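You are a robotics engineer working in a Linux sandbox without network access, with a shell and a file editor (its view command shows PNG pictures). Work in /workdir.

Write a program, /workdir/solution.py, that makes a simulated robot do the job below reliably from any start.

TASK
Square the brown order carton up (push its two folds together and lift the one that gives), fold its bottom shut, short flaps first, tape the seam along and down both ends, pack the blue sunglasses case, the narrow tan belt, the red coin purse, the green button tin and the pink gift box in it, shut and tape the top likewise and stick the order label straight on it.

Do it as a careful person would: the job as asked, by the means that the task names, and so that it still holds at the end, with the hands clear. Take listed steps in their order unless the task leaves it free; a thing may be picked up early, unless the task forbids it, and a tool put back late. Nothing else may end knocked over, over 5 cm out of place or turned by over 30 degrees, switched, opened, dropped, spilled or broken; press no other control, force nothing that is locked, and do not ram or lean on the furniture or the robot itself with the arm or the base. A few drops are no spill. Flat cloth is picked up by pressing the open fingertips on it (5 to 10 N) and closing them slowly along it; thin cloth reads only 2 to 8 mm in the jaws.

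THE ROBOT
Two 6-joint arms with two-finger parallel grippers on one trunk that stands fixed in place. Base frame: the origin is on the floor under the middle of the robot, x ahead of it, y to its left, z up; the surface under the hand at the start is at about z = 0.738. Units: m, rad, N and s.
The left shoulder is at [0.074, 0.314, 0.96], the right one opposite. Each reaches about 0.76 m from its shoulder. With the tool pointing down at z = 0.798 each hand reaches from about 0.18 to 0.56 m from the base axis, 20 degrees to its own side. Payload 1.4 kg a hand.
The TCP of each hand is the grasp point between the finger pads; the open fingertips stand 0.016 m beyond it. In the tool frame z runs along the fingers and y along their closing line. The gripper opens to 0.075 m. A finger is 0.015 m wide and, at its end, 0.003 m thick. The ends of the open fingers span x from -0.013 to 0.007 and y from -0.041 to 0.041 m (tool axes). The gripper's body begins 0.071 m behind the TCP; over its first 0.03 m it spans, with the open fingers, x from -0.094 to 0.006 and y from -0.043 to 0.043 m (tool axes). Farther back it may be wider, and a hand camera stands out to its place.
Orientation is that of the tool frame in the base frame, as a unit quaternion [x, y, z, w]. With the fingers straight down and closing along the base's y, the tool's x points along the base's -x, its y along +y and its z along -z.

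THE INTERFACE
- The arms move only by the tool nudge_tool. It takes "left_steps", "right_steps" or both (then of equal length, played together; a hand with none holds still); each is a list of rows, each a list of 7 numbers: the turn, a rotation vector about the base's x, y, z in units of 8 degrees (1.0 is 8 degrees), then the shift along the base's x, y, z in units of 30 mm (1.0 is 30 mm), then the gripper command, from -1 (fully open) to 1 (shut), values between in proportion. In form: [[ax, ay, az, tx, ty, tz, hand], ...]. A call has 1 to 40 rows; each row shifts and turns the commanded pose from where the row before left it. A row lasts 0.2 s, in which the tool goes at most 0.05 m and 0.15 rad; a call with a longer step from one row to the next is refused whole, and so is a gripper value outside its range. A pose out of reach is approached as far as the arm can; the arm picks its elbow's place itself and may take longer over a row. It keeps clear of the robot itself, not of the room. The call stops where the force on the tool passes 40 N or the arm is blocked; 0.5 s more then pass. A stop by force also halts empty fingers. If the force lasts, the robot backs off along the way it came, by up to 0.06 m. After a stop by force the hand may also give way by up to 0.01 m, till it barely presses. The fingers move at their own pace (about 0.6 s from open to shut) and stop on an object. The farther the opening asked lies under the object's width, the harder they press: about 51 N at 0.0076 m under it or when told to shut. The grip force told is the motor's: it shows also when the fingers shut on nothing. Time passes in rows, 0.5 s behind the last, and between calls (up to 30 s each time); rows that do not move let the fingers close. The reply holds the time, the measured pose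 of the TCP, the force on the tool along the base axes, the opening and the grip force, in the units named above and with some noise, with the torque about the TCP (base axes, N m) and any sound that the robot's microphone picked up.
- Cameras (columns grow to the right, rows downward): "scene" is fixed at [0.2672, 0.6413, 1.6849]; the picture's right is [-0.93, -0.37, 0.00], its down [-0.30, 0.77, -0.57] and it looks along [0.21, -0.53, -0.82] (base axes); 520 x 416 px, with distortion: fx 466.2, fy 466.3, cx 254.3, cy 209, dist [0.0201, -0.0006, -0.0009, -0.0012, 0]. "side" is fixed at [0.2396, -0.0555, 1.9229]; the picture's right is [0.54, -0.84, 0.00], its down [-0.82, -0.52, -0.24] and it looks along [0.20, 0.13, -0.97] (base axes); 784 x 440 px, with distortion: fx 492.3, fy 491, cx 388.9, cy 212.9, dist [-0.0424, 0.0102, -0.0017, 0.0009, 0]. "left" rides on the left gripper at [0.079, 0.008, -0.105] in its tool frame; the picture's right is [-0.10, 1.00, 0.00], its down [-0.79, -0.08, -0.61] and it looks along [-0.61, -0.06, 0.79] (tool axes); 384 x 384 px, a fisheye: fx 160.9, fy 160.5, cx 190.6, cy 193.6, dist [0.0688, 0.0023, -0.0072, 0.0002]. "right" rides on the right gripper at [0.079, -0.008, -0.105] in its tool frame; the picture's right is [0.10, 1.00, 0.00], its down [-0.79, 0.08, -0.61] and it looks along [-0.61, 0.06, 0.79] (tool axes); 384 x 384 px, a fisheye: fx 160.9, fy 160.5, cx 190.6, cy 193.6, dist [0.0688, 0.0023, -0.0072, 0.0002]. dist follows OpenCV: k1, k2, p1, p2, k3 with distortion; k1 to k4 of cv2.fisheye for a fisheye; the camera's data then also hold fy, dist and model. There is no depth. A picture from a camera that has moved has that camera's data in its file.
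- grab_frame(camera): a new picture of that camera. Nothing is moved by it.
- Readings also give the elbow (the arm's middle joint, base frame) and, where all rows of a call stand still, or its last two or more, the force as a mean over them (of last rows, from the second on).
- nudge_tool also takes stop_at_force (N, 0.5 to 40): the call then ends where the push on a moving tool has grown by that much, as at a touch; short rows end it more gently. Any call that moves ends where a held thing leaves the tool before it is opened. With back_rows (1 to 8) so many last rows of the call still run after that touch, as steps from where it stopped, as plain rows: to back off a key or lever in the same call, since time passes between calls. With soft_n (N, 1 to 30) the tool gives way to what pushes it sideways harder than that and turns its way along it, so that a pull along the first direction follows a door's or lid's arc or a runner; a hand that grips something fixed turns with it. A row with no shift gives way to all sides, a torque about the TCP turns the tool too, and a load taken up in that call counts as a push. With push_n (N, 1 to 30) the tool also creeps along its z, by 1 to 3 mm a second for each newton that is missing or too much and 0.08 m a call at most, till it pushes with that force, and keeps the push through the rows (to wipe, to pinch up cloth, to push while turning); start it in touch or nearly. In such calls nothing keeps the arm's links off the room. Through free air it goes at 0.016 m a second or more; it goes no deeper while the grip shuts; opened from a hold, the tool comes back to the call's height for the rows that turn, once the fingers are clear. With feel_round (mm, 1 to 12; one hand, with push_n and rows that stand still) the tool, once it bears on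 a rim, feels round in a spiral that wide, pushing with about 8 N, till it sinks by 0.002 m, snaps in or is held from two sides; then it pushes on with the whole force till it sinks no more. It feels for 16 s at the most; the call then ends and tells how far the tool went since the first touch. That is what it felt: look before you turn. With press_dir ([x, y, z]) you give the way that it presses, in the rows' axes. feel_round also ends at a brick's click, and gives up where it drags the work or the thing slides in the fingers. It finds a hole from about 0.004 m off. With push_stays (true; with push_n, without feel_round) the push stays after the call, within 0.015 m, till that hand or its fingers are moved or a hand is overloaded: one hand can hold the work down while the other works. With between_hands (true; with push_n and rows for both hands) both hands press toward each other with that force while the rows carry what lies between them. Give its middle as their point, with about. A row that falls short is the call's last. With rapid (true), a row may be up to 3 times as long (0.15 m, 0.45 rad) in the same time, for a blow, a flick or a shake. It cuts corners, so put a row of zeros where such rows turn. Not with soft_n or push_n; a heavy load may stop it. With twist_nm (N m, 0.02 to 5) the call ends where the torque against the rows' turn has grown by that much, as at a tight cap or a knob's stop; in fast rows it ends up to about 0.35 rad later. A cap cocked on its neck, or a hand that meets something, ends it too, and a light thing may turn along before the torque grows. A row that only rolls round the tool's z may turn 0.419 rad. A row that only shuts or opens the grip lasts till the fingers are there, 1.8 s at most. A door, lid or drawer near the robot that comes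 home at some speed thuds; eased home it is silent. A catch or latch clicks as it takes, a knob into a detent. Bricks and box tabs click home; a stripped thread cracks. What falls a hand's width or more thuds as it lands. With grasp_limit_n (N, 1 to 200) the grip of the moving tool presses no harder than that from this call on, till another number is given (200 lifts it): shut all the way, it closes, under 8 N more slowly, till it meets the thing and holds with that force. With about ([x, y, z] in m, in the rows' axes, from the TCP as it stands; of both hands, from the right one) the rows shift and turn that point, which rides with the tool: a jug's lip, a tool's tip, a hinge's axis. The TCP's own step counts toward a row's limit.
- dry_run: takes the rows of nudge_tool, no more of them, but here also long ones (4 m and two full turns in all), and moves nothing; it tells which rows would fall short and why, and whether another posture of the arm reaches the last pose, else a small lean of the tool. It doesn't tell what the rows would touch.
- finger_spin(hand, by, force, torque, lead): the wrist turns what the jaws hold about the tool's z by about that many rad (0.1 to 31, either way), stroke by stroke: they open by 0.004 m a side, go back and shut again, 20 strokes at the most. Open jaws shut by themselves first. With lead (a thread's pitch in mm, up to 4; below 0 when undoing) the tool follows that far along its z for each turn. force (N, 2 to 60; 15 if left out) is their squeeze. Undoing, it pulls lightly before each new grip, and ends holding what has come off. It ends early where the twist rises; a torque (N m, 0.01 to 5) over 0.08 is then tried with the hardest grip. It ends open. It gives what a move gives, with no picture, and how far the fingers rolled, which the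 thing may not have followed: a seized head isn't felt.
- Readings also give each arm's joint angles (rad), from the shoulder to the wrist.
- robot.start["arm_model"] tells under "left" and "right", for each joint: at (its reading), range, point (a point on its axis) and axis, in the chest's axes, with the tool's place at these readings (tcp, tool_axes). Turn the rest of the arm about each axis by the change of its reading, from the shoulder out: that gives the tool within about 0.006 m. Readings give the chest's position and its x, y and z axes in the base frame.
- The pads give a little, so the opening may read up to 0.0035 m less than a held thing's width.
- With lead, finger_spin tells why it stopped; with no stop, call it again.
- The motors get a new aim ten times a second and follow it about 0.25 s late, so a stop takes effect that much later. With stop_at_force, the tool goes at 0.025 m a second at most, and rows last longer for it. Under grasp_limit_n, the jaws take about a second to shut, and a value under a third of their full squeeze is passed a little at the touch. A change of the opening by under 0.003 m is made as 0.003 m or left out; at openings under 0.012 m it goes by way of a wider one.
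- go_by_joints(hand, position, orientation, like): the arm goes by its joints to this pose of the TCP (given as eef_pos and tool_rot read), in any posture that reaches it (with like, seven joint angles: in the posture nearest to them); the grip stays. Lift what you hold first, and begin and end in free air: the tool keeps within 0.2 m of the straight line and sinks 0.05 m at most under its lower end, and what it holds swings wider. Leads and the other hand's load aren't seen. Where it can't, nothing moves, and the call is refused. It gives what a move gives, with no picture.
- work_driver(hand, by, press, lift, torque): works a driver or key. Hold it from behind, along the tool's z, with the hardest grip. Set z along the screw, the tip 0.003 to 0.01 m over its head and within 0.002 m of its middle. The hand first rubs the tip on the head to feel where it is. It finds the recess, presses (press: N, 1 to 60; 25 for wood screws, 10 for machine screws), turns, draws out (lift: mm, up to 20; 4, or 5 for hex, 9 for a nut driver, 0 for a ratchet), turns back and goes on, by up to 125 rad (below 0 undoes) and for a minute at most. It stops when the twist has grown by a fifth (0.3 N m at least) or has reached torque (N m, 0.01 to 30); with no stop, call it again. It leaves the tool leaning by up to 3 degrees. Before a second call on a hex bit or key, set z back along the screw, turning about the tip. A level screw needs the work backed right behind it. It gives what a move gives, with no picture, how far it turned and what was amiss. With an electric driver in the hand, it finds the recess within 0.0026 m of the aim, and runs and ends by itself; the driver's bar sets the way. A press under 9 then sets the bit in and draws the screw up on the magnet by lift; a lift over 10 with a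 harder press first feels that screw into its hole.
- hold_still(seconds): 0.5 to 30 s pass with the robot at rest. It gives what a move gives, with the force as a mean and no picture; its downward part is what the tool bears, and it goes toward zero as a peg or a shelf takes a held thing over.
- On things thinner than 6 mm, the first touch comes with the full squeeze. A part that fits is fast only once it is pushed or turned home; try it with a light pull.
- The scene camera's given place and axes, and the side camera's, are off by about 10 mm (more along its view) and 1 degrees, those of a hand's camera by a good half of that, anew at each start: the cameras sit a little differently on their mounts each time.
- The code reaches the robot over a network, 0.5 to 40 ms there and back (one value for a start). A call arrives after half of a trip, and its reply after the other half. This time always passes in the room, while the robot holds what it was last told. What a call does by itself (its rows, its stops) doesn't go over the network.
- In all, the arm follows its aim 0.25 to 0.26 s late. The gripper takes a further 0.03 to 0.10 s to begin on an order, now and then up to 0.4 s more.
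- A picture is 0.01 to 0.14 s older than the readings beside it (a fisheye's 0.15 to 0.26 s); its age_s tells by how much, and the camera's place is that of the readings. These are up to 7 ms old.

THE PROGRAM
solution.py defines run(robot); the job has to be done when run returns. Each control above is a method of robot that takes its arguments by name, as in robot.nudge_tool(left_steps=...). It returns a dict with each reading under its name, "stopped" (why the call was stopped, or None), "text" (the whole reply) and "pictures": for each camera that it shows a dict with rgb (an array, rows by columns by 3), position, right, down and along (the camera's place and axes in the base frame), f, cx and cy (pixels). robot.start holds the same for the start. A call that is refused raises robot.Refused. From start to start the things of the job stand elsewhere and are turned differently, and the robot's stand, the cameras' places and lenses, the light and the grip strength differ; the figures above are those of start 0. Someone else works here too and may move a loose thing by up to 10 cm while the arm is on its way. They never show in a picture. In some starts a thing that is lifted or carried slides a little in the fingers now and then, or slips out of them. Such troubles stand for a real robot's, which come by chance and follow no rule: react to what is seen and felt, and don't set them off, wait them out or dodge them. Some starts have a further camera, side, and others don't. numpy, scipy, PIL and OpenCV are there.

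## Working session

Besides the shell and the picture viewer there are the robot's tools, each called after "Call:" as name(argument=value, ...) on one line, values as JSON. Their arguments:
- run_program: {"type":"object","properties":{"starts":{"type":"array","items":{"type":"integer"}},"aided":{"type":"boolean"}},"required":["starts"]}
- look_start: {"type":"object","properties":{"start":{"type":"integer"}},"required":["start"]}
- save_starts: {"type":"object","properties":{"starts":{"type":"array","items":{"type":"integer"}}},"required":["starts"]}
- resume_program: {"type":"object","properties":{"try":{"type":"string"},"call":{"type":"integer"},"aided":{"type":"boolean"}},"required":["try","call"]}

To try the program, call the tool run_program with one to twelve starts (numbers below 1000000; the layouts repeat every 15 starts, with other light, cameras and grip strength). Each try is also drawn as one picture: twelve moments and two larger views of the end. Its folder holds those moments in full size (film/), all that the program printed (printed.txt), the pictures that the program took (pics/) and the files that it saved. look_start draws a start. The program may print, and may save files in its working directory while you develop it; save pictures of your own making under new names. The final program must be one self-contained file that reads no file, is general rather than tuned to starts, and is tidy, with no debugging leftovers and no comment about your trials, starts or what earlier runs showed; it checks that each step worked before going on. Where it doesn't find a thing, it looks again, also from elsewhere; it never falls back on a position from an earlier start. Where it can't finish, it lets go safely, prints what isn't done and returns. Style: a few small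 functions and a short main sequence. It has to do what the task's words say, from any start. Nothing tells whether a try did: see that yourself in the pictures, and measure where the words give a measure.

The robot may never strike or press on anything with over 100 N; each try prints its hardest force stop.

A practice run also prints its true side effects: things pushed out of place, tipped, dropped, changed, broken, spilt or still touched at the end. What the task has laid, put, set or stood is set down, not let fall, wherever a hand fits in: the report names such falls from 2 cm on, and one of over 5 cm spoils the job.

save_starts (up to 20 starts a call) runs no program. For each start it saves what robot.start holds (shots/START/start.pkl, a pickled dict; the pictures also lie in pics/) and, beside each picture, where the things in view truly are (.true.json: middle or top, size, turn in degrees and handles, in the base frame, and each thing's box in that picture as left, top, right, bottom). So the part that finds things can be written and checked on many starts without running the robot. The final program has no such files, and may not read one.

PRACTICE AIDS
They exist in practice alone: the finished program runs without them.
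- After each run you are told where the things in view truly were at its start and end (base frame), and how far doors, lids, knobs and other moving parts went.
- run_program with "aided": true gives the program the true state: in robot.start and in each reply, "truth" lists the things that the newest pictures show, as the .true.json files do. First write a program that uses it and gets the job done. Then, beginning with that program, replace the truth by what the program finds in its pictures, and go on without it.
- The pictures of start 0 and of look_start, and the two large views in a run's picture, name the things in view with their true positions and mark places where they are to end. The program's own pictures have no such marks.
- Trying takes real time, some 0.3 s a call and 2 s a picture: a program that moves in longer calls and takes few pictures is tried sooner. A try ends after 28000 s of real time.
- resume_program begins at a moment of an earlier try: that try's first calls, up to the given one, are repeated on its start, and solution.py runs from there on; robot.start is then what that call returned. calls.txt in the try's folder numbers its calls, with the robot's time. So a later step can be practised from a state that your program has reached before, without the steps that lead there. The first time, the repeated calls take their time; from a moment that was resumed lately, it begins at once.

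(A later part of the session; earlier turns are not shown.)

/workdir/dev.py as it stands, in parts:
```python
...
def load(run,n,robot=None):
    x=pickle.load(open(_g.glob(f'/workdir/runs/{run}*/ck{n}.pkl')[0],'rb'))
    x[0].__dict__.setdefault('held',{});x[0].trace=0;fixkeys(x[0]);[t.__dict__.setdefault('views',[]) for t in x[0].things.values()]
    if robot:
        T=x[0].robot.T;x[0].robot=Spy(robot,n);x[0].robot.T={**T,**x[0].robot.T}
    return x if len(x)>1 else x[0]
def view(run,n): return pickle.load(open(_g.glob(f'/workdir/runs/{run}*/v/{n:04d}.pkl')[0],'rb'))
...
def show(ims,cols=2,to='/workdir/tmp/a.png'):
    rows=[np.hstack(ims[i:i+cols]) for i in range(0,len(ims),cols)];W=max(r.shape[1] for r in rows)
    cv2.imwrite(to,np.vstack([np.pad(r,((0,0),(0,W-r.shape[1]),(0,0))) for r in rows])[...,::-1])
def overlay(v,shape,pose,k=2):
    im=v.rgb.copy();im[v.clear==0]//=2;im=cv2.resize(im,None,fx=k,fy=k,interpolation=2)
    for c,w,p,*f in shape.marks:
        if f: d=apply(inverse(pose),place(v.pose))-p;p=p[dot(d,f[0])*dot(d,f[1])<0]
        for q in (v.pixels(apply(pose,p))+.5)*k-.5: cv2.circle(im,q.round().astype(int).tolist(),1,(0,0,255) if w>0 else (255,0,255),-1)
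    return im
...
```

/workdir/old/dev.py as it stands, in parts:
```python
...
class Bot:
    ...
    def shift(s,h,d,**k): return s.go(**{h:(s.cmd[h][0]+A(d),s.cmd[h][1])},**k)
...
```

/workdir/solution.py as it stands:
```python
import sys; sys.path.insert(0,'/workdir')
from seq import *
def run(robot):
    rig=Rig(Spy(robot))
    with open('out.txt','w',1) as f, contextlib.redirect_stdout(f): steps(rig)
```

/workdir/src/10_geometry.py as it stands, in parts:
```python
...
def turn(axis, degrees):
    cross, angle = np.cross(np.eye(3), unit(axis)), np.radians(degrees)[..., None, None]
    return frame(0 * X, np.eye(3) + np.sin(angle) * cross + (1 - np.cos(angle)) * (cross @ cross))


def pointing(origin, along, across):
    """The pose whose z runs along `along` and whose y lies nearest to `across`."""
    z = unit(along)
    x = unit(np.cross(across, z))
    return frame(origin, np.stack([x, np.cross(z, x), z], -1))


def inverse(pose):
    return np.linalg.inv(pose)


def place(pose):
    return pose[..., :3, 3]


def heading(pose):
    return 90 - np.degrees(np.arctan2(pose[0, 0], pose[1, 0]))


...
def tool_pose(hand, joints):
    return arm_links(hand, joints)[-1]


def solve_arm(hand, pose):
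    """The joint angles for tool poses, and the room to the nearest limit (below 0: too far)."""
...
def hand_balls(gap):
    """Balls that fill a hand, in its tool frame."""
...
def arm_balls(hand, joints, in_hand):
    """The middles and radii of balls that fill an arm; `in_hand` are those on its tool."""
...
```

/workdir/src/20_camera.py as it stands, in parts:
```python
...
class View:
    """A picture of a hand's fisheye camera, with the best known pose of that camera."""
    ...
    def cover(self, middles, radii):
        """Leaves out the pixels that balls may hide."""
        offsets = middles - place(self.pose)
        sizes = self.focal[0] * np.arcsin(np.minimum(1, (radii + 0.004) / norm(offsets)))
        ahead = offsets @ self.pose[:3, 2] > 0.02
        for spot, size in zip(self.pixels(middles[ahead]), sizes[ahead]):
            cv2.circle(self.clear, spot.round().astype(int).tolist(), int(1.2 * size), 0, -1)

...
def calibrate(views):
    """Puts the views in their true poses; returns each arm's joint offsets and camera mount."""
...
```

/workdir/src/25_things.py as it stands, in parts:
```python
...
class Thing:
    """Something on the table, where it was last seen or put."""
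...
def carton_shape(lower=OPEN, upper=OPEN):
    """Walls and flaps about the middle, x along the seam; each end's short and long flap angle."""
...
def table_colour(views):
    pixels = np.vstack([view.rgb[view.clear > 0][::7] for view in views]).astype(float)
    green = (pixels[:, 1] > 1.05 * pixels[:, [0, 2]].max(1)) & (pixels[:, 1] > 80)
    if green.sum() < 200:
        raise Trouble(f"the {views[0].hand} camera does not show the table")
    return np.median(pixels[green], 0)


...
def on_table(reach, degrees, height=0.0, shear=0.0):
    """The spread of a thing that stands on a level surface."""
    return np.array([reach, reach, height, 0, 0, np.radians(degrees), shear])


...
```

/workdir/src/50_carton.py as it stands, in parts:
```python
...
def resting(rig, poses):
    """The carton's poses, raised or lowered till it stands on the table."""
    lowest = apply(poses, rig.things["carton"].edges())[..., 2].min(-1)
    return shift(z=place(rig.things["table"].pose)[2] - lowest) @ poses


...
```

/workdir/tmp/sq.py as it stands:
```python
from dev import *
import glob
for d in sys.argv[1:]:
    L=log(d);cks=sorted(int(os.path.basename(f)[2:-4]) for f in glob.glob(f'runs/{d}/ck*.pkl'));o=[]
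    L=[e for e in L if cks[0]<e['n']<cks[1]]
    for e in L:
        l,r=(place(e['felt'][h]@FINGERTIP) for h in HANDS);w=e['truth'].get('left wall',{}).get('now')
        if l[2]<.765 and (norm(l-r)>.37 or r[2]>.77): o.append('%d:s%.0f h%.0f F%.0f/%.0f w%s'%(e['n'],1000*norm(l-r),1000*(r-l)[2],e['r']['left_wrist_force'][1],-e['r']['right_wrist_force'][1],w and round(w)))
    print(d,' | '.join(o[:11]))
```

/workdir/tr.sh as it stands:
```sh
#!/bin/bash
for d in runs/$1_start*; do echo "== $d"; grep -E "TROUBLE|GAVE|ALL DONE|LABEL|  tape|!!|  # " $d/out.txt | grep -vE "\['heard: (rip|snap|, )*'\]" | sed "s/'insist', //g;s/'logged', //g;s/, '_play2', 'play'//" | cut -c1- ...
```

Call:
run_program(starts=[84,88], aided=true)

```text
start 84: the program ran to its end; ended at 1699 s after 923 calls; force stops 0; side effects: none; picture: runs/097_start84/film.png
truly, at the start (base frame, m): brown order carton middle [0.376, 0.087, 0.747], turned -58.0 degrees; blue sunglasses case middle [0.573, 0.443, 0.766], turned -95.0 degrees; brown order carton inside top [0.339, 0.063, 0.834], turned -58.0 degrees; narrow tan belt middle [0.661, 0.481, 0.763], turned -98.0 degrees; red coin purse middle [0.483, 0.416, 0.761], turned -93.0 degrees; green button tin middle [0.647, 0.382, 0.761], turned -78.0 degrees; pink gift box middle [0.496, 0.51, 0.764], turned -104.0 degrees; order label middle [0.312, -0.537, 0.82], turned -81.0 degrees; brown order carton front bottom flap middle [0.297, 0.036, 0.747], turned to 0.0 degrees (shut 90.0, open 0.0); brown order carton left bottom flap middle [0.282, 0.068, 0.754], turned to 0.0 degrees (shut 90.0, open 0.0); brown order carton back bottom flap middle [0.388, -0.107, 0.757], turned to 0.0 degrees (shut 90.0, open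 0.0); brown order carton left wall middle [0.358, 0.116, 0.754], turned to 2.0 degrees (shut 90.0, open 0.0); brown order carton back wall middle [0.467, -0.057, 0.757], turned to 178.0 degrees (shut 90.0, open 0.0); brown order carton left top flap middle [0.434, 0.164, 0.754], turned to 0.0 degrees (shut 90.0, open 0.0); brown order carton front top flap middle [0.456, 0.137, 0.747], turned to 0.0 degrees (shut 90.0, open 0.0); brown order carton back top flap middle [0.546, -0.007, 0.757], turned to 0.0 degrees (shut 90.0, open 0.0)
truly, at the end (base frame, m): brown order carton middle [0.542, 0.018, 0.798], turned -91.0 degrees; blue sunglasses case middle [0.5, -0.02, 0.769], turned -93.0 degrees; brown order carton inside top [0.455, 0.019, 0.753], turned -91.0 degrees; narrow tan belt middle [0.421, -0.039, 0.766], turned -140.0 degrees; red coin purse middle [0.5, -0.023, 0.798], turned 90.0 degrees; green button tin middle [0.412, -0.051, 0.792], turned 102.0 degrees; pink gift box middle [0.419, 0.014, 0.764], turned 95.0 degrees; order label middle [0.415, 0.017, 0.85], turned -3.0 degrees; label feeder middle [0.338, -0.533, 0.783], turned -81.0 degrees; red tape gun middle [0.393, -0.369, 0.774], turned -5.0 degrees; cream picking tray middle [0.568, 0.443, 0.751], turned -99.0 degrees; brown order carton left wall middle [0.457, 0.138, 0.798], turned to 87.8 degrees (shut 90.0, open 0.0); brown order carton left top flap middle [0.458, 0.094, 0.843], turned to 91.4 degrees (shut 90.0, open 0.0)
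truly, parts that move: brown order carton front bottom flap turns from 90 (shut) to 0 (open) degrees: 0 at the start, 0 to 90.4 on the way, 90 at the end; brown order carton left bottom flap turns from 90 (shut) to 0 (open) degrees: 0 at the start, 0 to 152.6 on the way, 89.7 at the end; brown order carton back bottom flap turns from 90 (shut) to 0 (open) degrees: 0 at the start, 0 to 90.3 on the way, 90 at the end; brown order carton left wall turns from 90 (shut) to 0 (open) degrees: 2 at the start, 2 to 135 on the way, 87.8 at the end; brown order carton back wall turns from 90 (shut) to 0 (open) degrees: 178 at the start, 45 to 178 on the way, 92.2 at the end; brown order carton left top flap turns from 90 (shut) to 0 (open) degrees: 0 at the start, 0 to 150.6 on the way, 91.4 at the end; brown order carton front top flap turns from 90 (shut) to 0 (open) degrees: 0 at the start, -0.2 to 90.3 on the way, 90.2 at the end; brown order carton back top flap turns from 90 (shut) to 0 (open) degrees: 0 at the start, 0 to 90.4 on the way, 90.2 at the end

start 88: the program ran to its end; ended at 1419 s after 763 calls; force stops 0; side effects: none; picture: runs/097_start88/film.png
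truly, at the start (base frame, m): blue sunglasses case middle [0.587, 0.422, 0.766], turned 101.0 degrees; brown order carton inside top [0.482, 0.123, 0.833], turned -92.0 degrees; narrow tan belt middle [0.514, 0.361, 0.763], turned 98.0 degrees; red coin purse middle [0.667, 0.474, 0.761], turned 103.0 degrees; green button tin middle [0.499, 0.459, 0.76], turned 118.0 degrees; pink gift box middle [0.681, 0.38, 0.764], turned 92.0 degrees; order label middle [0.55, -0.449, 0.82], turned -92.0 degrees; brown order carton back bottom flap middle [0.428, -0.045, 0.757], turned to 0.0 degrees (shut 90.0, open 0.0); brown order carton right bottom flap middle [0.431, -0.08, 0.75], turned to -0.0 degrees (shut 90.0, open 0.0); brown order carton left bottom flap middle [0.438, 0.16, 0.754], turned to 0.0 degrees (shut 90.0, open 0.0); brown order carton front bottom flap middle [0.433, 0.125, 0.747], turned to 0.0 degrees (shut 90.0, open 0.0); brown order carton back wall middle [0.522, -0.048, 0.757], turned to 178.0 degrees (shut 90.0, open 0.0); brown order carton right wall middle [0.521, -0.083, 0.75], turned to 2.0 degrees (shut 90.0, open 0.0); cream picking tray middle [0.59, 0.423, 0.751], turned 98.0 degrees; brown order carton left wall middle [0.527, 0.157, 0.754], turned to 2.0 degrees (shut 90.0, open 0.0); brown order carton back top flap middle [0.616, -0.05, 0.757], turned to 0.0 degrees (shut 90.0, open 0.0)
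truly, at the end (base frame, m): brown order carton middle [0.526, 0.022, 0.797], turned -91.0 degrees; blue sunglasses case middle [0.485, -0.01, 0.769], turned 93.0 degrees; brown order carton inside top [0.44, 0.024, 0.753], turned -91.0 degrees; narrow tan belt middle [0.404, -0.038, 0.766], turned 43.0 degrees; red coin purse middle [0.473, -0.008, 0.798], turned 89.0 degrees; green button tin middle [0.391, -0.034, 0.792], turned 99.0 degrees; pink gift box middle [0.403, 0.023, 0.764], turned -91.0 degrees; order label middle [0.391, 0.022, 0.85], turned -2.0 degrees; label feeder middle [0.576, -0.449, 0.782], turned -92.0 degrees; red tape gun middle [0.538, -0.288, 0.774], turned -1.0 degrees; brown order carton right wall middle [0.437, -0.101, 0.797], turned to 87.8 degrees (shut 90.0, open 0.0); brown order carton right top flap middle [0.436, -0.057, 0.844], turned to 90.0 degrees (shut 90.0, open 0.0)
truly, parts that move: brown order carton back bottom flap turns from 90 (shut) to 0 (open) degrees: 0 at the start, 0 to 90.4 on the way, 90 at the end; brown order carton right bottom flap turns from 90 (shut) to 0 (open) degrees: -0 at the start, -0 to 155.7 on the way, 89.7 at the end; brown order carton left bottom flap turns from 90 (shut) to 0 (open) degrees: 0 at the start, 0 to 154.7 on the way, 89.8 at the end; brown order carton front bottom flap turns from 90 (shut) to 0 (open) degrees: 0 at the start, 0 to 90.4 on the way, 90 at the end; brown order carton back wall turns from 90 (shut) to 0 (open) degrees: 178 at the start, 45 to 178 on the way, 92.2 at the end; brown order carton right wall turns from 90 (shut) to 0 (open) degrees: 2 at the start, 2 to 135 on the way, 87.8 at the end; brown order carton left wall turns from 90 (shut) to 0 (open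) degrees: 2 at the start, 2 to 135 on the way, 87.8 at the end; brown order carton back top flap turns from 90 (shut) to 0 (open) degrees: 0 at the start, -0.4 to 90.6 on the way, 90.2 at the end
```

```bash
cd /workdir && ./tr.sh 097
```

```text
== runs/097_start84
TROUBLE 323 the tape has gaps ['tape_shut']
LABEL [ 1. 40. -0.] yaw -3 tilt 0 [0.85, 0.851]
ALL DONE
== runs/097_start88
!! reach 556 left 29 32 0.02 [ 0.79   0.238  2.577 -0.489  1.763  2.041]
LABEL [ 1. 49.  1.] yaw -2 tilt 0 [0.849, 0.85]
ALL DONE
```

```bash
cd /workdir && paste <(sed -n 30,82p runs/096_start88/calls.txt) <(sed -n 30,82p runs/097_start88/calls.txt) | awk '{print $1,$2,$4,"|",$6,$8}' | column -c 200; head -30 runs/097_start88/out.txt | cut -c1-200; ./py tmp/sq.py 097_start88 097_start84; cat runs/096_start88/pics/040_left.json
```

```text
STEP 0 finding the things
  see 32 table 0.87  [0.355 0.   ] -2  moved 105 
  see 32 board 0.84  [0.805 0.012] -2  moved 57 
  gauge [ 3  4 -1] [ 0.   0.  -1.6] [ 2. -3. -1. -5.  0. -2.]
32 DONE map_table L[-1  1 -1] R[-2 -1 -1] | lw=2    
CK 32 t=30
STEP 1 squaring the carton up
  see 38 carton 0.90  [0.526 0.031] -2 skew -1 moved 4 
  see 50 carton 0.83  [0.484 0.015] -2 skew -4 moved 17 
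78 DONE look_at L[ 1  0 -2] R[1 0 1] | lw=84 [0.48, 0.03, 0.747] -88.0 0 
CK 78 t=142
  see 78 carton 0.31 NO [0.484 0.015] -2 skew -4 moved 0 err [  0   2 -89] [ 67.1 -70.6  66.9]
  (before 0.86)78 DONE square_up L[ 1  0 -2] R[1 0 1] | lw=84 [0.48, 0.03, 0.747] -88.0 0 
CK 78 t=142
STEP 2 standing it bottom up
  see 84 carton 0.86  [0.48  0.011] 91 skew 6 moved 2 err [-4 -3 -1] [-1.  -0.   0.8]
103 DONE look_at L[ 1  2 -1] R[0 0 0] | lw=90 [0.349, 0.008, 0.881] -89.0 90 
CK 103 t=175
  see 103 carton 0.44 NO [0.48  0.011] 91 skew 6 moved 0 err [ 41   9 -48] [ 0.5 90.   1.9]
  (before 0.74)103 DONE tip_over L[ 1  2 -1] R[0 0 0] | lw=90 [0.349, 0.008, 0.881] -89.0 90 
CK 103 t=175
STEP 3 folding the short bottom flaps
  see 109 carton 0.70  [0.437 0.002] 90 skew -1 moved 1 
  see 122 carton 0.81  [0.436 0.003] 91 skew -0 moved 2 err [-3  2  0] [ 0.  -0.   2.4]
122 DONE fold_short_flaps L[2 0 0] R[ 1 -1 -1] | lbf=94 lw=90 rbf=95 [0.349, 0.006, 0.881] -89.0 90 
CK 122 t=217
STEP 4 folding the long bottom flaps
  see 128 carton 0.81  [0.435 0.   ] 90 skew -1 moved 2 err [-4  0  0] [-0.  -0.   1.2]
  see 139 carton 0.75  [0.47  0.025] 160 skew 4 moved 8 err [-1  2  0] [0.  0.  2.5]
  see 150 carton 0.75  [0.473 0.018] 156 skew 3 moved 3 err [1 3 0] [0.  0.  2.2]
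097_start88 53:s438 h-1 F-0/1 w2 | 54:s415 h0 F10/1 w2 | 55:s408 h0 F11/3 w2 | 56:s407 h26 F14/1 w2 | 57:s403 h28 F16/7 w2 | 58:s399 h28 F23/12 w2 | 59:s394 h28 F25/18 w11 | 60:s390 h31 F28/25 w13 | 61:s402 h51 F6/4 w17 | 62:s393 h92 F9/7 w30 | 63:s373 h124 F7/3 w49
097_start84 65:s439 h-1 F-0/1 w2 | 66:s415 h3 F4/2 w2 | 67:s413 h3 F6/6 w2 | 68:s413 h30 F7/4 w2 | 69:s409 h31 F12/9 w2 | 70:s405 h30 F18/15 w8 | 71:s401 h32 F22/20 w12 | 72:s398 h34 F27/26 w13 | 73:s407 h54 F8/7 w19 | 74:s395 h94 F5/6 w35 | 75:s376 h129 F3/5 w51
{"position": [0.4114, 0.2834, 1.1215], "right": [0.8536, -0.2872, 0.4346], "down": [-0.5159, -0.5814, 0.6292], "along": [0.072, -0.7613, -0.6444], "f": 160.9, "cx": 190.6, "cy": 193.6, "fy": 160.5, "dist": [0.0688, 0.0023, -0.0072, 0.0002], "model": "fisheye", "age_s": 0.24}bash: column: command not found
```

```bash
cd /workdir && ./py - <<'E'
from dev import *
import glob
f=sorted(glob.glob('runs/096_start88/film/*'));print(f,cv2.imread(f[0]).shape)
ims=[cv2.resize(cv2.imread(f[i])[40:300,120:420,::-1],None,fx=2,fy=2,interpolation=2) for i in (2,3,4,5,6,10)]
show(ims,3)
E
```

```text
['runs/096_start88/film/00_0s.png', 'runs/096_start88/film/01_28s.png', 'runs/096_start88/film/02_69s.png', 'runs/096_start88/film/03_87s.png', 'runs/096_start88/film/04_134s.png', 'runs/096_start88/film/05_171s.png', 'runs/096_start88/film/06_240s.png', 'runs/096_start88/film/07_320s.png', 'runs/096_start88/film/08_402s.png', 'runs/096_start88/film/09_480s.png', 'runs/096_start88/film/10_594s.png', 'runs/096_start88/film/11_712s.png'] (400, 640, 3)
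```

View /workdir/tmp/a.png

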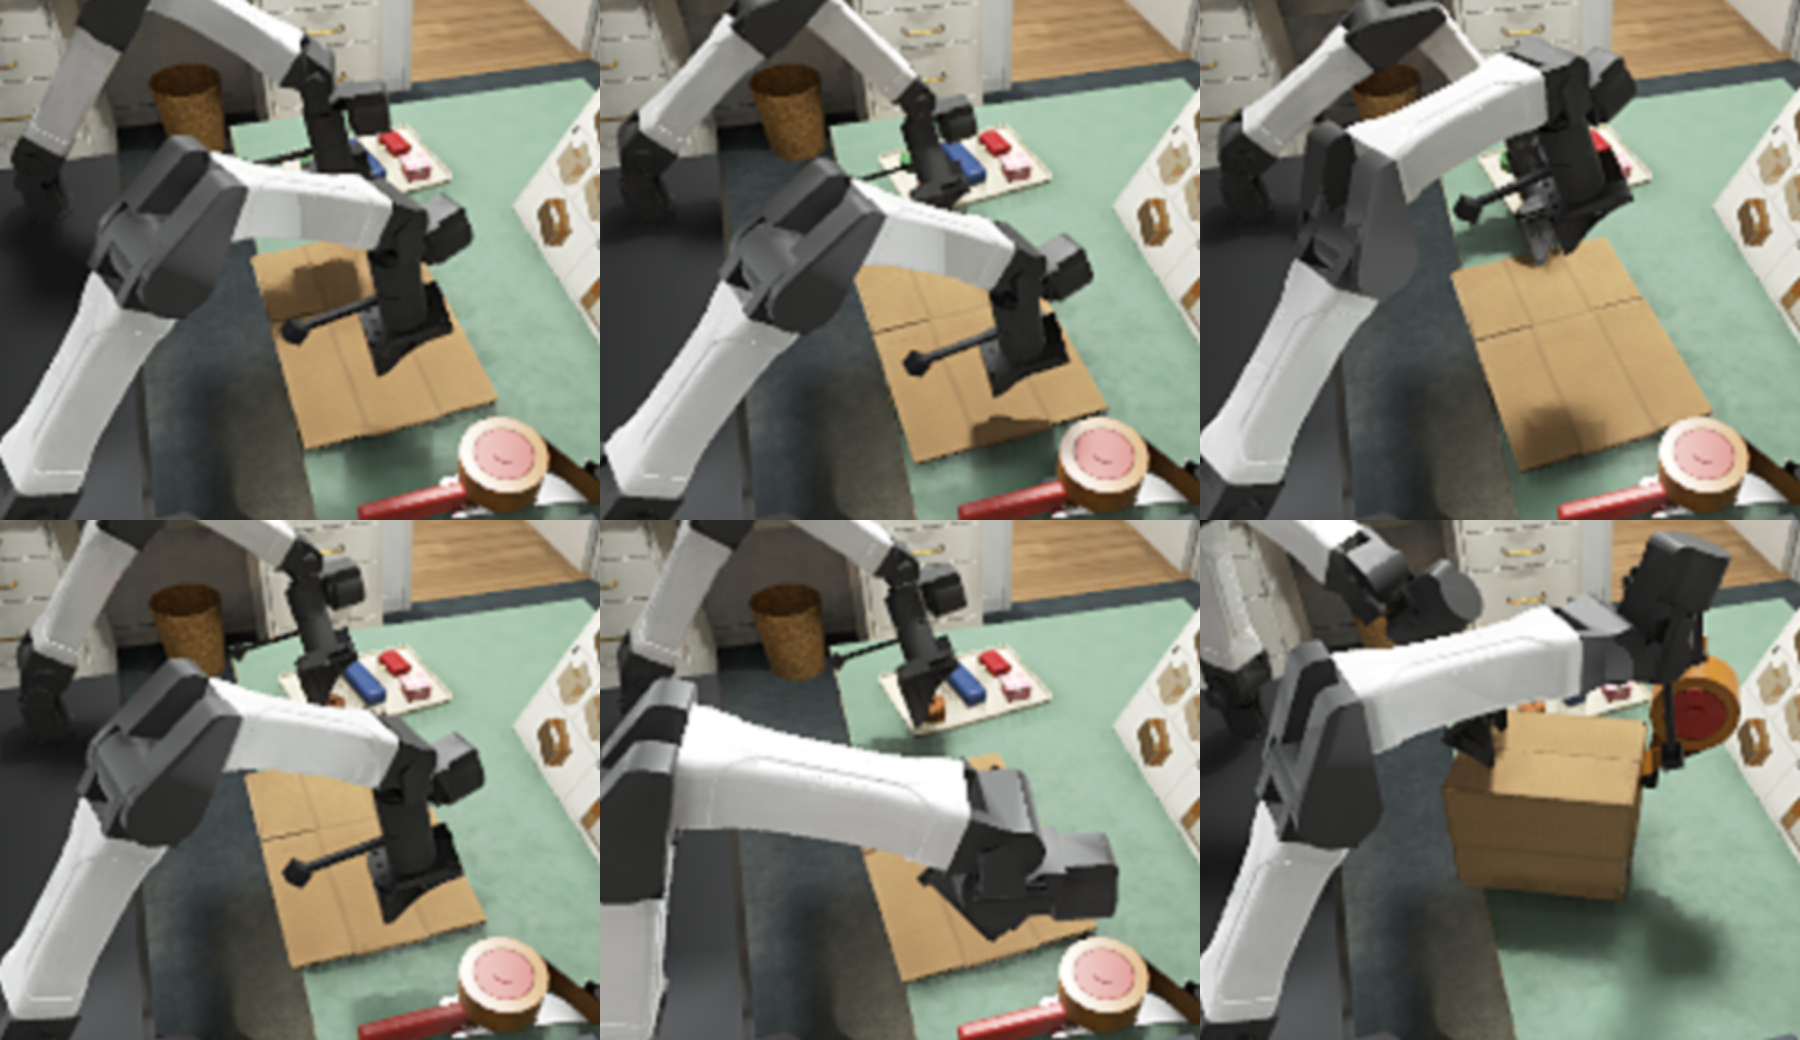

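```bash
cd /workdir && cat > tmp/re.py <<'E'
"""rebuilds the views of an unlogged run from its pics folder"""
from dev import *
import glob,json
def rebuild(run,like):
    nom={}
    for n in (3,4):
        v=view(like,n);nom[v.hand]=v.mount
    out=[]
    for f in sorted(glob.glob(f'/workdir/runs/{run}/pics/*.json'),key=lambda f:int(f.split('/')[-1].split('_')[0])):
        n,h=f.split('/')[-1][:-5].split('_')
        if int(n)==0 or h not in HANDS: continue
        p=json.load(open(f));p['rgb']=cv2.imread(f[:-4]+'png')[...,::-1].copy()
        q=solve_arm(h,pointing(p['position'],p['along'],p['down'])@inverse(nom[h]))[0]
        v=View(h,p,q);v.n=int(n);v.cover(*arm_balls(h,q,hand_balls(.075 if len(out)<16 else 0)));out.append(v)
    for a,b in zip(out[:16:2],out[1:16:2]):
        a.cover(*arm_balls(b.hand,b.joints,hand_balls(.075)));b.cover(*arm_balls(a.hand,a.joints,hand_balls(.075)))
    off,mounts=calibrate(out[:16]);g={h:table_colour([v for v in out[:16] if v.hand==h]) for h in HANDS}
    for i,v in enumerate(out):
        v.green=g[v.hand]
        if i>=16: v.mount=mounts[v.hand];v.pose=tool_pose(v.hand,v.joints+off[v.hand])@v.mount
    return out,off,mounts
E
mv tmp/re.py rebuild.py; ./py - <<'E'
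from rebuild import *
for s in (88,84):
  for r in ('096','097'):
    V,off,m=rebuild(f'{r}_start{s}',f'097_start{s}')
    print(r,s,[deg(off[h]).round(2) for h in HANDS],[place(m[h]) for h in HANDS],V[5].rgb[100,100],V[5].joints,place(V[16].pose),place(V[18].pose))
  R=load(f'097_start{s}',32);print('ck   ',[deg(R.offsets[h]).round(2) for h in HANDS])
E
paste <(sed -n 30,66p runs/096_start88/calls.txt) <(sed -n 30,66p runs/097_start88/calls.txt) | awk '{printf "%s:%s/%s ",$1,$2,$6}'; diff <(cat src/[0-9]*.py) runs/096_start88/solution.py && echo same
```

```text
096 88 [array([ 0.77,  0.05, -0.19, -1.93, -0.54, -1.49]), array([-1.35,  0.45,  0.33,  0.08, -1.11, -0.22])] [array([ 0.083,  0.005, -0.103]), array([ 0.072, -0.003, -0.096])] [121 149 133] [-0.488  0.477  1.62   1.067  0.735 -1.031] [0.417 0.278 1.122] [0.36  0.269 1.122]
097 88 [array([ 0.6 , -0.06, -0.36, -1.68, -0.65, -1.54]), array([-1.25,  0.4 , -0.06,  0.51, -1.09, -0.22])] [array([ 0.083,  0.005, -0.103]), array([ 0.072, -0.003, -0.096])] [122 149 133] [-0.487  0.478  1.617  1.072  0.738 -1.029] [0.418 0.278 1.124] [0.36  0.264 1.124]
ck    [array([ 0.64,  0.01, -0.39, -1.68, -0.64, -1.53]), array([-1.28,  0.37, -0.07,  0.52, -1.06, -0.24])]
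096 84 [array([-0.07,  0.63,  0.71,  1.79,  0.56, -2.29]), array([ 0.56,  0.49,  0.19,  0.59,  0.91, -4.28])] [array([ 0.083,  0.009, -0.102]), array([ 0.083, -0.008, -0.105])] [55 47 40] [-0.489  0.486  1.61   1.077  0.739 -1.035] [0.301 0.263 1.124] [0.334 0.269 1.123]
097 84 [array([-0.32,  0.54,  0.76,  1.77,  0.48, -2.41]), array([ 0.78,  0.51,  0.2 ,  0.53,  0.77, -4.22])] [array([ 0.083,  0.009, -0.102]), array([ 0.083, -0.008, -0.104])] [40 33 26] [-0.488  0.482  1.613  1.07   0.741 -1.029] [0.3   0.266 1.124] [0.333 0.27  1.123]
ck    [array([-0.34,  0.66,  0.62,  1.75,  0.46, -2.41]), array([ 0.77,  0.59,  0.27,  0.43,  0.82, -4.27])]
30:29.4/29.6 31:29.5/29.6 32:29.5/29.7 33:50.3/49.3 34:51.3/50.3 35:51.3/50.3 36:55.0/54.0 37:56.0/55.0 38:56.0/55.0 39:59.8/58.7 40:63.7/62.6 41:64.7/63.5 42:66.1/64.9 43:67.8/66.6 44:68.9/67.7 45:71.6/70.4 46:72.6/71.5 47:72.6/71.5 48:75.2/74.2 49:76.2/75.2 50:76.3/75.2 51:78.5/77.6 52:81.2/80.2 53:82.6/81.5 54:83.9/82.6 55:84.8/83.5 56:85.9/84.7 57:86.9/85.6 58:87.8/86.5 59:88.7/87.4 60:89.6/88.3 61:91.3/90.3 62:92.7/92.0 63:94.0/93.3 64:95.3/94.6 65:96.2/95.7 66:97.2/96.7 same
```

```bash
cd /workdir && ./py - <<'E'
from rebuild import *
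for s in (88,84):
    V,off,m=rebuild(f'096_start{s}',f'097_start{s}');pickle.dump(V,open(f'tmp/V{s}.pkl','wb'))
    T=[l.split() for l in open(f'runs/096_start{s}/calls.txt') if 'grab' in l]
    print(s,len(V),len(T),' '.join('%d:%s@%s/%d'%(i,v.hand[0],t[0],float(t[1])) for i,(v,t) in enumerate(zip(V,T)) if i>15))
V=pickle.load(open('tmp/V88.pkl','rb'))
show([cv2.putText(v.rgb.copy(),str(i),(5,20),0,.7,(255,255,0),2) for i,v in list(enumerate(V))[49:] if i in(50,51,58,59,60,61,62,63)],4)
E
```

```text
88 77 77 16:l@35/51 17:r@38/56 18:l@47/72 19:r@50/76 20:l@75/138 21:r@78/142 22:l@81/144 23:r@84/147 24:l@93/162 25:r@96/165 26:l@121/228 27:r@124/231 28:l@127/234 29:r@130/237 30:l@155/300 31:r@158/303 32:l@161/305 33:r@164/308 34:l@180/334 35:r@183/338 36:l@186/341 37:r@189/343 38:l@199/376 39:r@202/379 40:l@205/382 41:r@208/384 42:l@216/409 43:r@219/413 44:l@227/434 45:r@230/439 46:l@261/487 47:r@264/490 48:l@267/493 49:r@270/495 50:l@278/517 51:r@281/522 52:r@284/526 53:r@287/529 54:r@290/532 55:r@300/550 56:r@303/554 57:r@306/561 58:l@314/577 59:l@348/654 60:r@351/657 61:l@354/660 62:r@357/662 63:l@360/666 64:r@363/669 65:l@366/673 66:r@369/675 67:l@372/680 68:r@375/682 69:l@378/684 70:r@381/687 71:l@384/690 72:r@387/693 73:l@390/696 74:r@393/698 75:l@396/701 76:r@399/703
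84 153 153 16:l@35/52 17:r@38/55 18:l@47/71 19:r@50/75 20:l@59/89 21:r@62/92 22:l@87/153 23:r@90/157 24:l@93/160 25:r@96/162 26:l@112/185 27:r@115/188 28:l@118/191 29:r@121/193 30:l@131/227 31:r@134/230 32:l@137/233 33:r@140/235 34:l@148/260 35:r@151/264 36:l@159/284 37:r@162/288 38:l@193/337 39:r@196/339 40:l@199/342 41:r@202/344 42:l@210/364 43:r@213/369 44:l@221/389 45:r@224/394 46:l@232/413 47:r@235/417 48:r@238/421 49:r@241/424 50:r@249/433 51:r@252/435 52:r@255/438 53:r@265/455 54:r@268/459 55:r@271/466 56:l@279/481 57:r@314/559 58:r@317/562 59:r@320/568 60:r@330/582 61:r@333/585 62:r@341/594 63:r@344/596 64:l@347/600 65:r@350/604 66:l@358/628 67:r@361/632 68:l@364/636 69:r@367/639 70:l@370/642 71:r@373/644 72:l@389/673 73:r@392/677 74:l@395/680 75:r@398/682 76:l@414/711 77:r@417/715 78:l@420/718 79:r@423/720 80:l@439/751 81:r@442/755 82:l@445/758 83:r@448/760 84:l@469/793 85:r@472/796 86:l@475/800 87:r@478/802 88:l@482/810 89:l@485/814 90:l@488/817 91:l@491/827 92:l@499/840 93:l@502/847 94:l@505/850 95:l@508/854 96:l@511/858 97:l@514/867 98:r@521/885 99:l@523/886 100:l@529/904 101:l@532/909 102:l@535/917 103:l@542/927 104:l@545/932 105:l@548/940 106:r@555/956 107:l@557/957 108:l@563/976 109:l@566/980 110:l@569/987 111:r@576/1005 112:l@578/1006 113:l@584/1023 114:l@587/1028 115:l@590/1038 116:r@597/1053 117:l@599/1054 118:l@605/1070 119:l@608/1073 120:l@611/1079 121:r@618/1097 122:l@620/1098 123:l@626/1113 124:l@629/1118 125:l@632/1121 126:l@635/1124 127:l@643/1137 128:l@646/1141 129:l@649/1144 130:l@652/1148 131:r@655/1150 132:l@665/1183 133:r@668/1186 134:l@671/1189 135:r@674/1191 136:l@682/1217 137:r@685/1221 138:l@693/1241 139:r@696/1246 140:l@730/1308 141:r@733/1310 142:l@741/1333 143:r@744/1338 144:l@752/1356 145:r@755/1360 146:l@763/1380 147:r@766/1385 148:l@803/1434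 149:l@807/1445 150:r@810/1448 151:l@818/1471 152:r@821/1475
```

View /workdir/tmp/a.png

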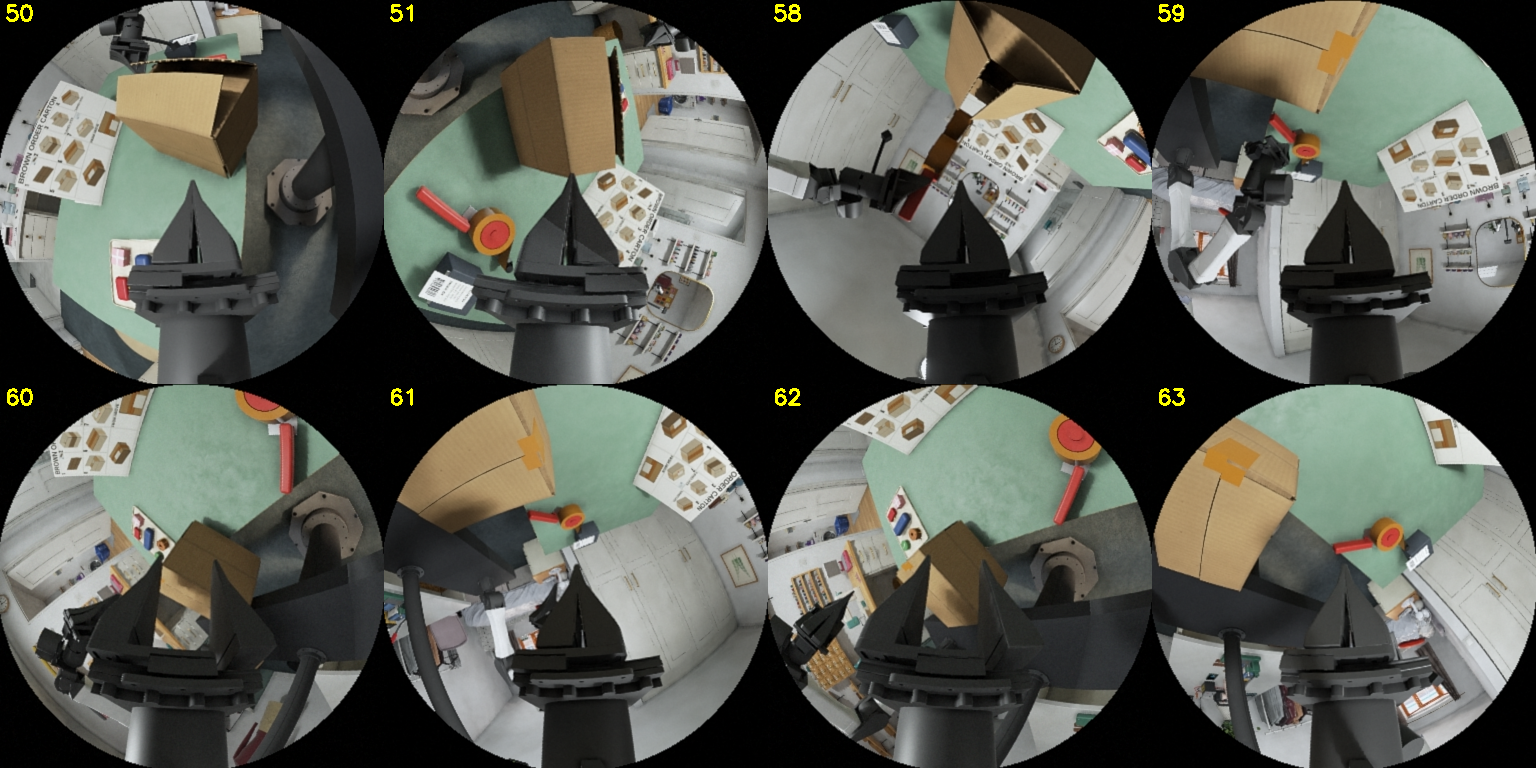

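```bash
cd /workdir && sed -n 312,348p runs/096_start88/calls.txt | awk '{printf "%s:%s ",$1,$2}'; echo; cat tmp/l.py; grep -n "see.* tape 0" runs/097_start88/out.txt; ./py - <<'E'
from rebuild import *
V=pickle.load(open('tmp/V84.pkl','rb'))
show([cv2.putText(v.rgb.copy(),str(i),(5,20),0,.7,(255,255,0),2) for i,v in list(enumerate(V)) if i in(70,71,72,73,76,77,80,81,84,85,122,130)],4)
E
```

```text
312:576.5 313:577.5 314:577.5 315:580.2 316:581.3 317:585.2 318:587.1 319:588.5 320:590.4 321:592.5 322:594.4 323:595.9 324:597.0 325:598.5 326:600.6 327:603.1 328:607.6 329:611.1 330:613.6 331:618.2 332:620.9 333:622.6 334:624.5 335:625.7 336:627.0 337:628.5 338:631.2 339:633.0 340:637.5 341:640.8 342:647.1 343:648.9 344:650.0 345:651.1 346:653.0 347:654.0 348:654.0 
"""l.py RUN a b : per move: fingertip (carton frame) commanded, error, force; flap angles; true carton"""
from dev import *
import glob
run,a,b=sys.argv[1],int(sys.argv[2]),int(sys.argv[3])
cks=sorted(int(os.path.basename(f)[2:-4]) for f in glob.glob(f'runs/{run}/ck*.pkl'));rig=load(run,max(c for c in cks if c<=max(a,cks[0])))
vs=sorted(int(os.path.basename(f)[:-4]) for f in glob.glob(f'runs/{run}/v/*.pkl'))
T={};mm=lambda v:str((A(v)*1000).round().astype(int).tolist()).replace(',','')
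for e in log(run):
    T.update(e['truth'])
    if not a<=e['n']<=b: continue
    nx=[v for v in vs if v>e["n"]];C=view(run,nx[0] if nx else vs[-1]).things['carton'].pose;Ct=true_pose(T,'carton',C);Ct=rig.gauge@Ct;o=[]
    for h in HANDS:
        P=FINGERTIP
        if len(sys.argv)>4 and h==RIGHT: P=inverse(SECOND_GRIP)@ROLLER
        o.append('%s%s F%s'%(h[0].upper(),mm(place(inverse(C@TOP)@e['felt'][h]@P)),mm(A(e['r'][h+'_wrist_force'])@C[:3,:3]/1000)))
    print(e['n'],*o,' '.join(''.join(w[0] for w in k.split())+'=%d'%t['now'] for k,t in sorted(e['truth'].items()) if 'now' in t and abs(t['now'])>2.9 and abs(t['now']-90)>1 and k not in('back wall','right wall')),'| C',mm(place(inverse(C)@Ct)),mm(deg(difference(C,Ct)[3:])/1000))
40:  [0.84]  see 223 tape 0.84  [ 0.624 -0.034] 158  moved 9 
164:  [0.63]  see 648 tape 0.63  [ 0.617 -0.025] 158  moved 13 
```

View /workdir/tmp/a.png

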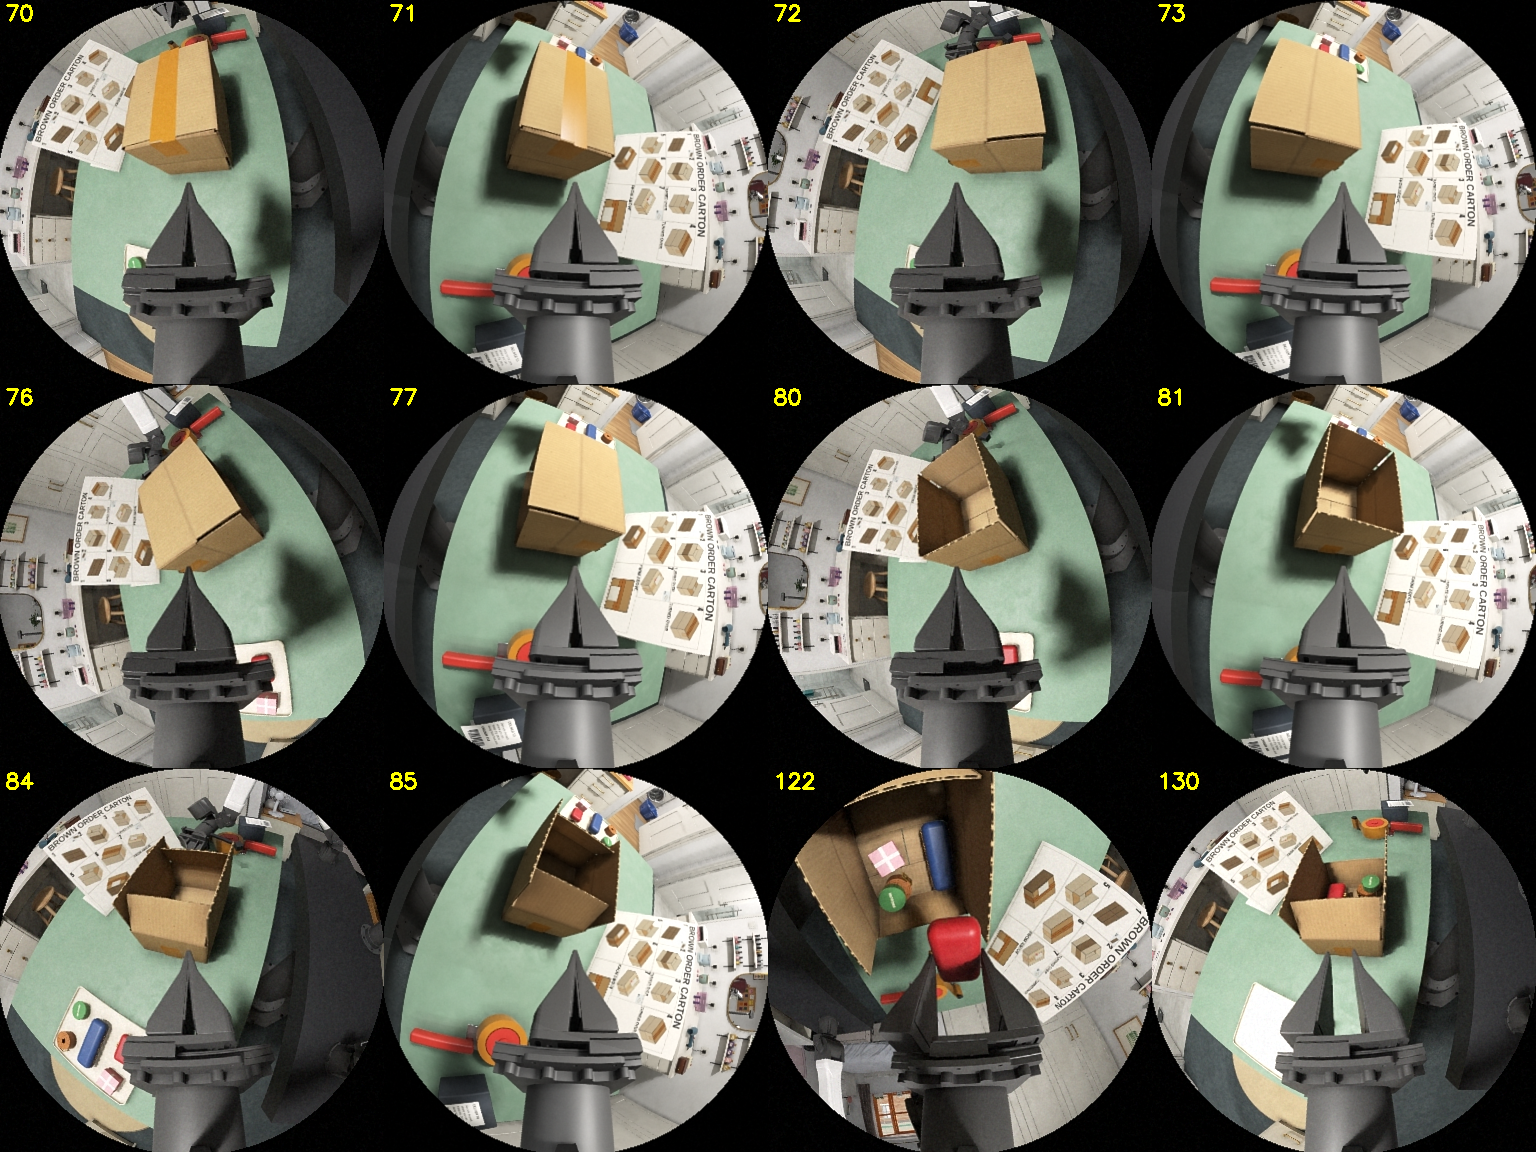

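```bash
cd /workdir && for d in runs/093_start* runs/097_start*; do echo -n "$d "; grep -B1 "(before" $d/out.txt | grep -oE "carton 0\.[0-9]+|before 0\.[0-9]+" | awk '{printf "%s ",$2; if(NR%2==0) printf "| "}'; echo; done; ./py - <<'E'
from rebuild import *
import dev
V=pickle.load(open('tmp/V84.pkl','rb'));R=load('097_start84',32);top=place(R.things['table'].pose)[2]
S=carton_shape(SHUT);R.things['carton']=Thing(S,None);ims=[]
for i in (72,76,80):
  for nm,P in (('up',shift(.45,0)@turn(Z,90)),('lying',shift(.46,0)@turn(Y,-90)@turn(Z,90))):
    P=resting(R,P)
    for sp in (SHOVED,on_table(.11,25)):
        r=[dev._fit(V[i:i+2],S,P,sp) for _ in range(3)]
        print(i,nm,sp[-1],['%.2f %s %d sk%d'%(s,place(p)[:2],heading(p),deg(p[:3,0]@p[:3,1])) for p,s in r])
        if i==80 and sp[-1]: ims+=[overlay(v,S,r[0][0],3)[:650,250:950] for v in V[i:i+2]]
show(ims,2)
E
```

```text
runs/093_start67 0.36 0.85 | 0.40 0.79 | 0.68 0.84 | 0.70 0.84 | 
runs/093_start68 0.32 0.87 | 0.46 0.77 | 0.63 0.85 | 0.71 0.88 | 
runs/093_start69 0.30 0.74 | 0.43 0.80 | 
runs/093_start70 0.33 0.81 | 0.44 0.82 | 0.64 0.79 | 0.61 0.71 | 
runs/093_start71 0.33 0.90 | 0.38 0.84 | 0.76 0.83 | 0.67 0.89 | 
runs/093_start72 0.34 0.86 | 0.40 0.85 | 0.76 0.93 | 0.69 0.84 | 
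runs/093_start73 0.31 0.90 | 0.45 0.77 | 0.69 0.79 | 0.67 0.88 | 
runs/093_start74 0.37 0.88 | 0.43 0.81 | 0.71 0.86 | 0.69 0.86 | 
runs/093_start76 0.35 0.84 | 0.40 0.72 | 0.72 0.85 | 0.71 0.87 | 
runs/093_start78 0.31 0.80 | 0.46 0.71 | 0.72 0.87 | 0.63 0.81 | 
runs/093_start79 0.35 0.77 | 0.40 0.81 | 0.64 0.81 | 0.67 0.77 | 
runs/093_start81 0.36 0.86 | 0.39 0.83 | 0.74 0.83 | 0.62 0.82 | 
runs/097_start84 0.34 0.69 | 0.34 0.71 | 0.61 0.69 | 0.70 0.73 | 
runs/097_start88 0.31 0.86 | 0.44 0.74 | 0.67 0.78 | 0.69 0.85 | 
72 up 0.25 ['0.65 [ 0.389 -0.006] 88 sk3', '0.65 [ 0.389 -0.006] 88 sk3', '0.65 [ 0.389 -0.006] 88 sk3']
72 up 0.0 ['0.62 [ 0.389 -0.008] 89 sk0', '0.62 [ 0.389 -0.009] 89 sk0', '0.62 [ 0.389 -0.009] 89 sk0']
72 lying 0.25 ['0.69 [0.438 0.003] 90 sk0', '0.69 [0.438 0.003] 90 sk0', '0.69 [0.438 0.003] 90 sk0']
72 lying 0.0 ['0.69 [0.438 0.003] 90 sk0', '0.69 [0.438 0.003] 90 sk0', '0.69 [0.438 0.003] 90 sk0']
76 up 0.25 ['0.57 [0.443 0.006] 89 sk2', '0.57 [0.443 0.006] 89 sk2', '0.57 [0.443 0.006] 89 sk2']
76 up 0.0 ['0.55 [0.443 0.004] 90 sk0', '0.55 [0.443 0.004] 90 sk0', '0.55 [0.443 0.004] 90 sk0']
76 lying 0.25 ['0.71 [0.49  0.012] 90 sk-1', '0.71 [0.49  0.012] 90 sk0', '0.71 [0.49  0.012] 90 sk-1']
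76 lying 0.0 ['0.70 [0.49  0.011] 90 sk0', '0.70 [0.49  0.011] 90 sk0', '0.70 [0.49  0.011] 90 sk0']
80 up 0.25 ['0.69 [0.46  0.045] 88 sk-5', '0.69 [0.461 0.045] 88 sk-4', '0.69 [0.461 0.045] 88 sk-5']
80 up 0.0 ['0.68 [0.46  0.054] 86 sk0', '0.68 [0.46  0.053] 86 sk0', '0.68 [0.46  0.053] 86 sk0']
80 lying 0.25 ['0.65 [0.506 0.054] 87 sk0', '0.65 [0.506 0.054] 87 sk0', '0.65 [0.506 0.054] 87 sk0']
80 lying 0.0 ['0.65 [0.506 0.054] 87 sk0', '0.65 [0.506 0.054] 87 sk0', '0.65 [0.506 0.054] 87 sk0']
```

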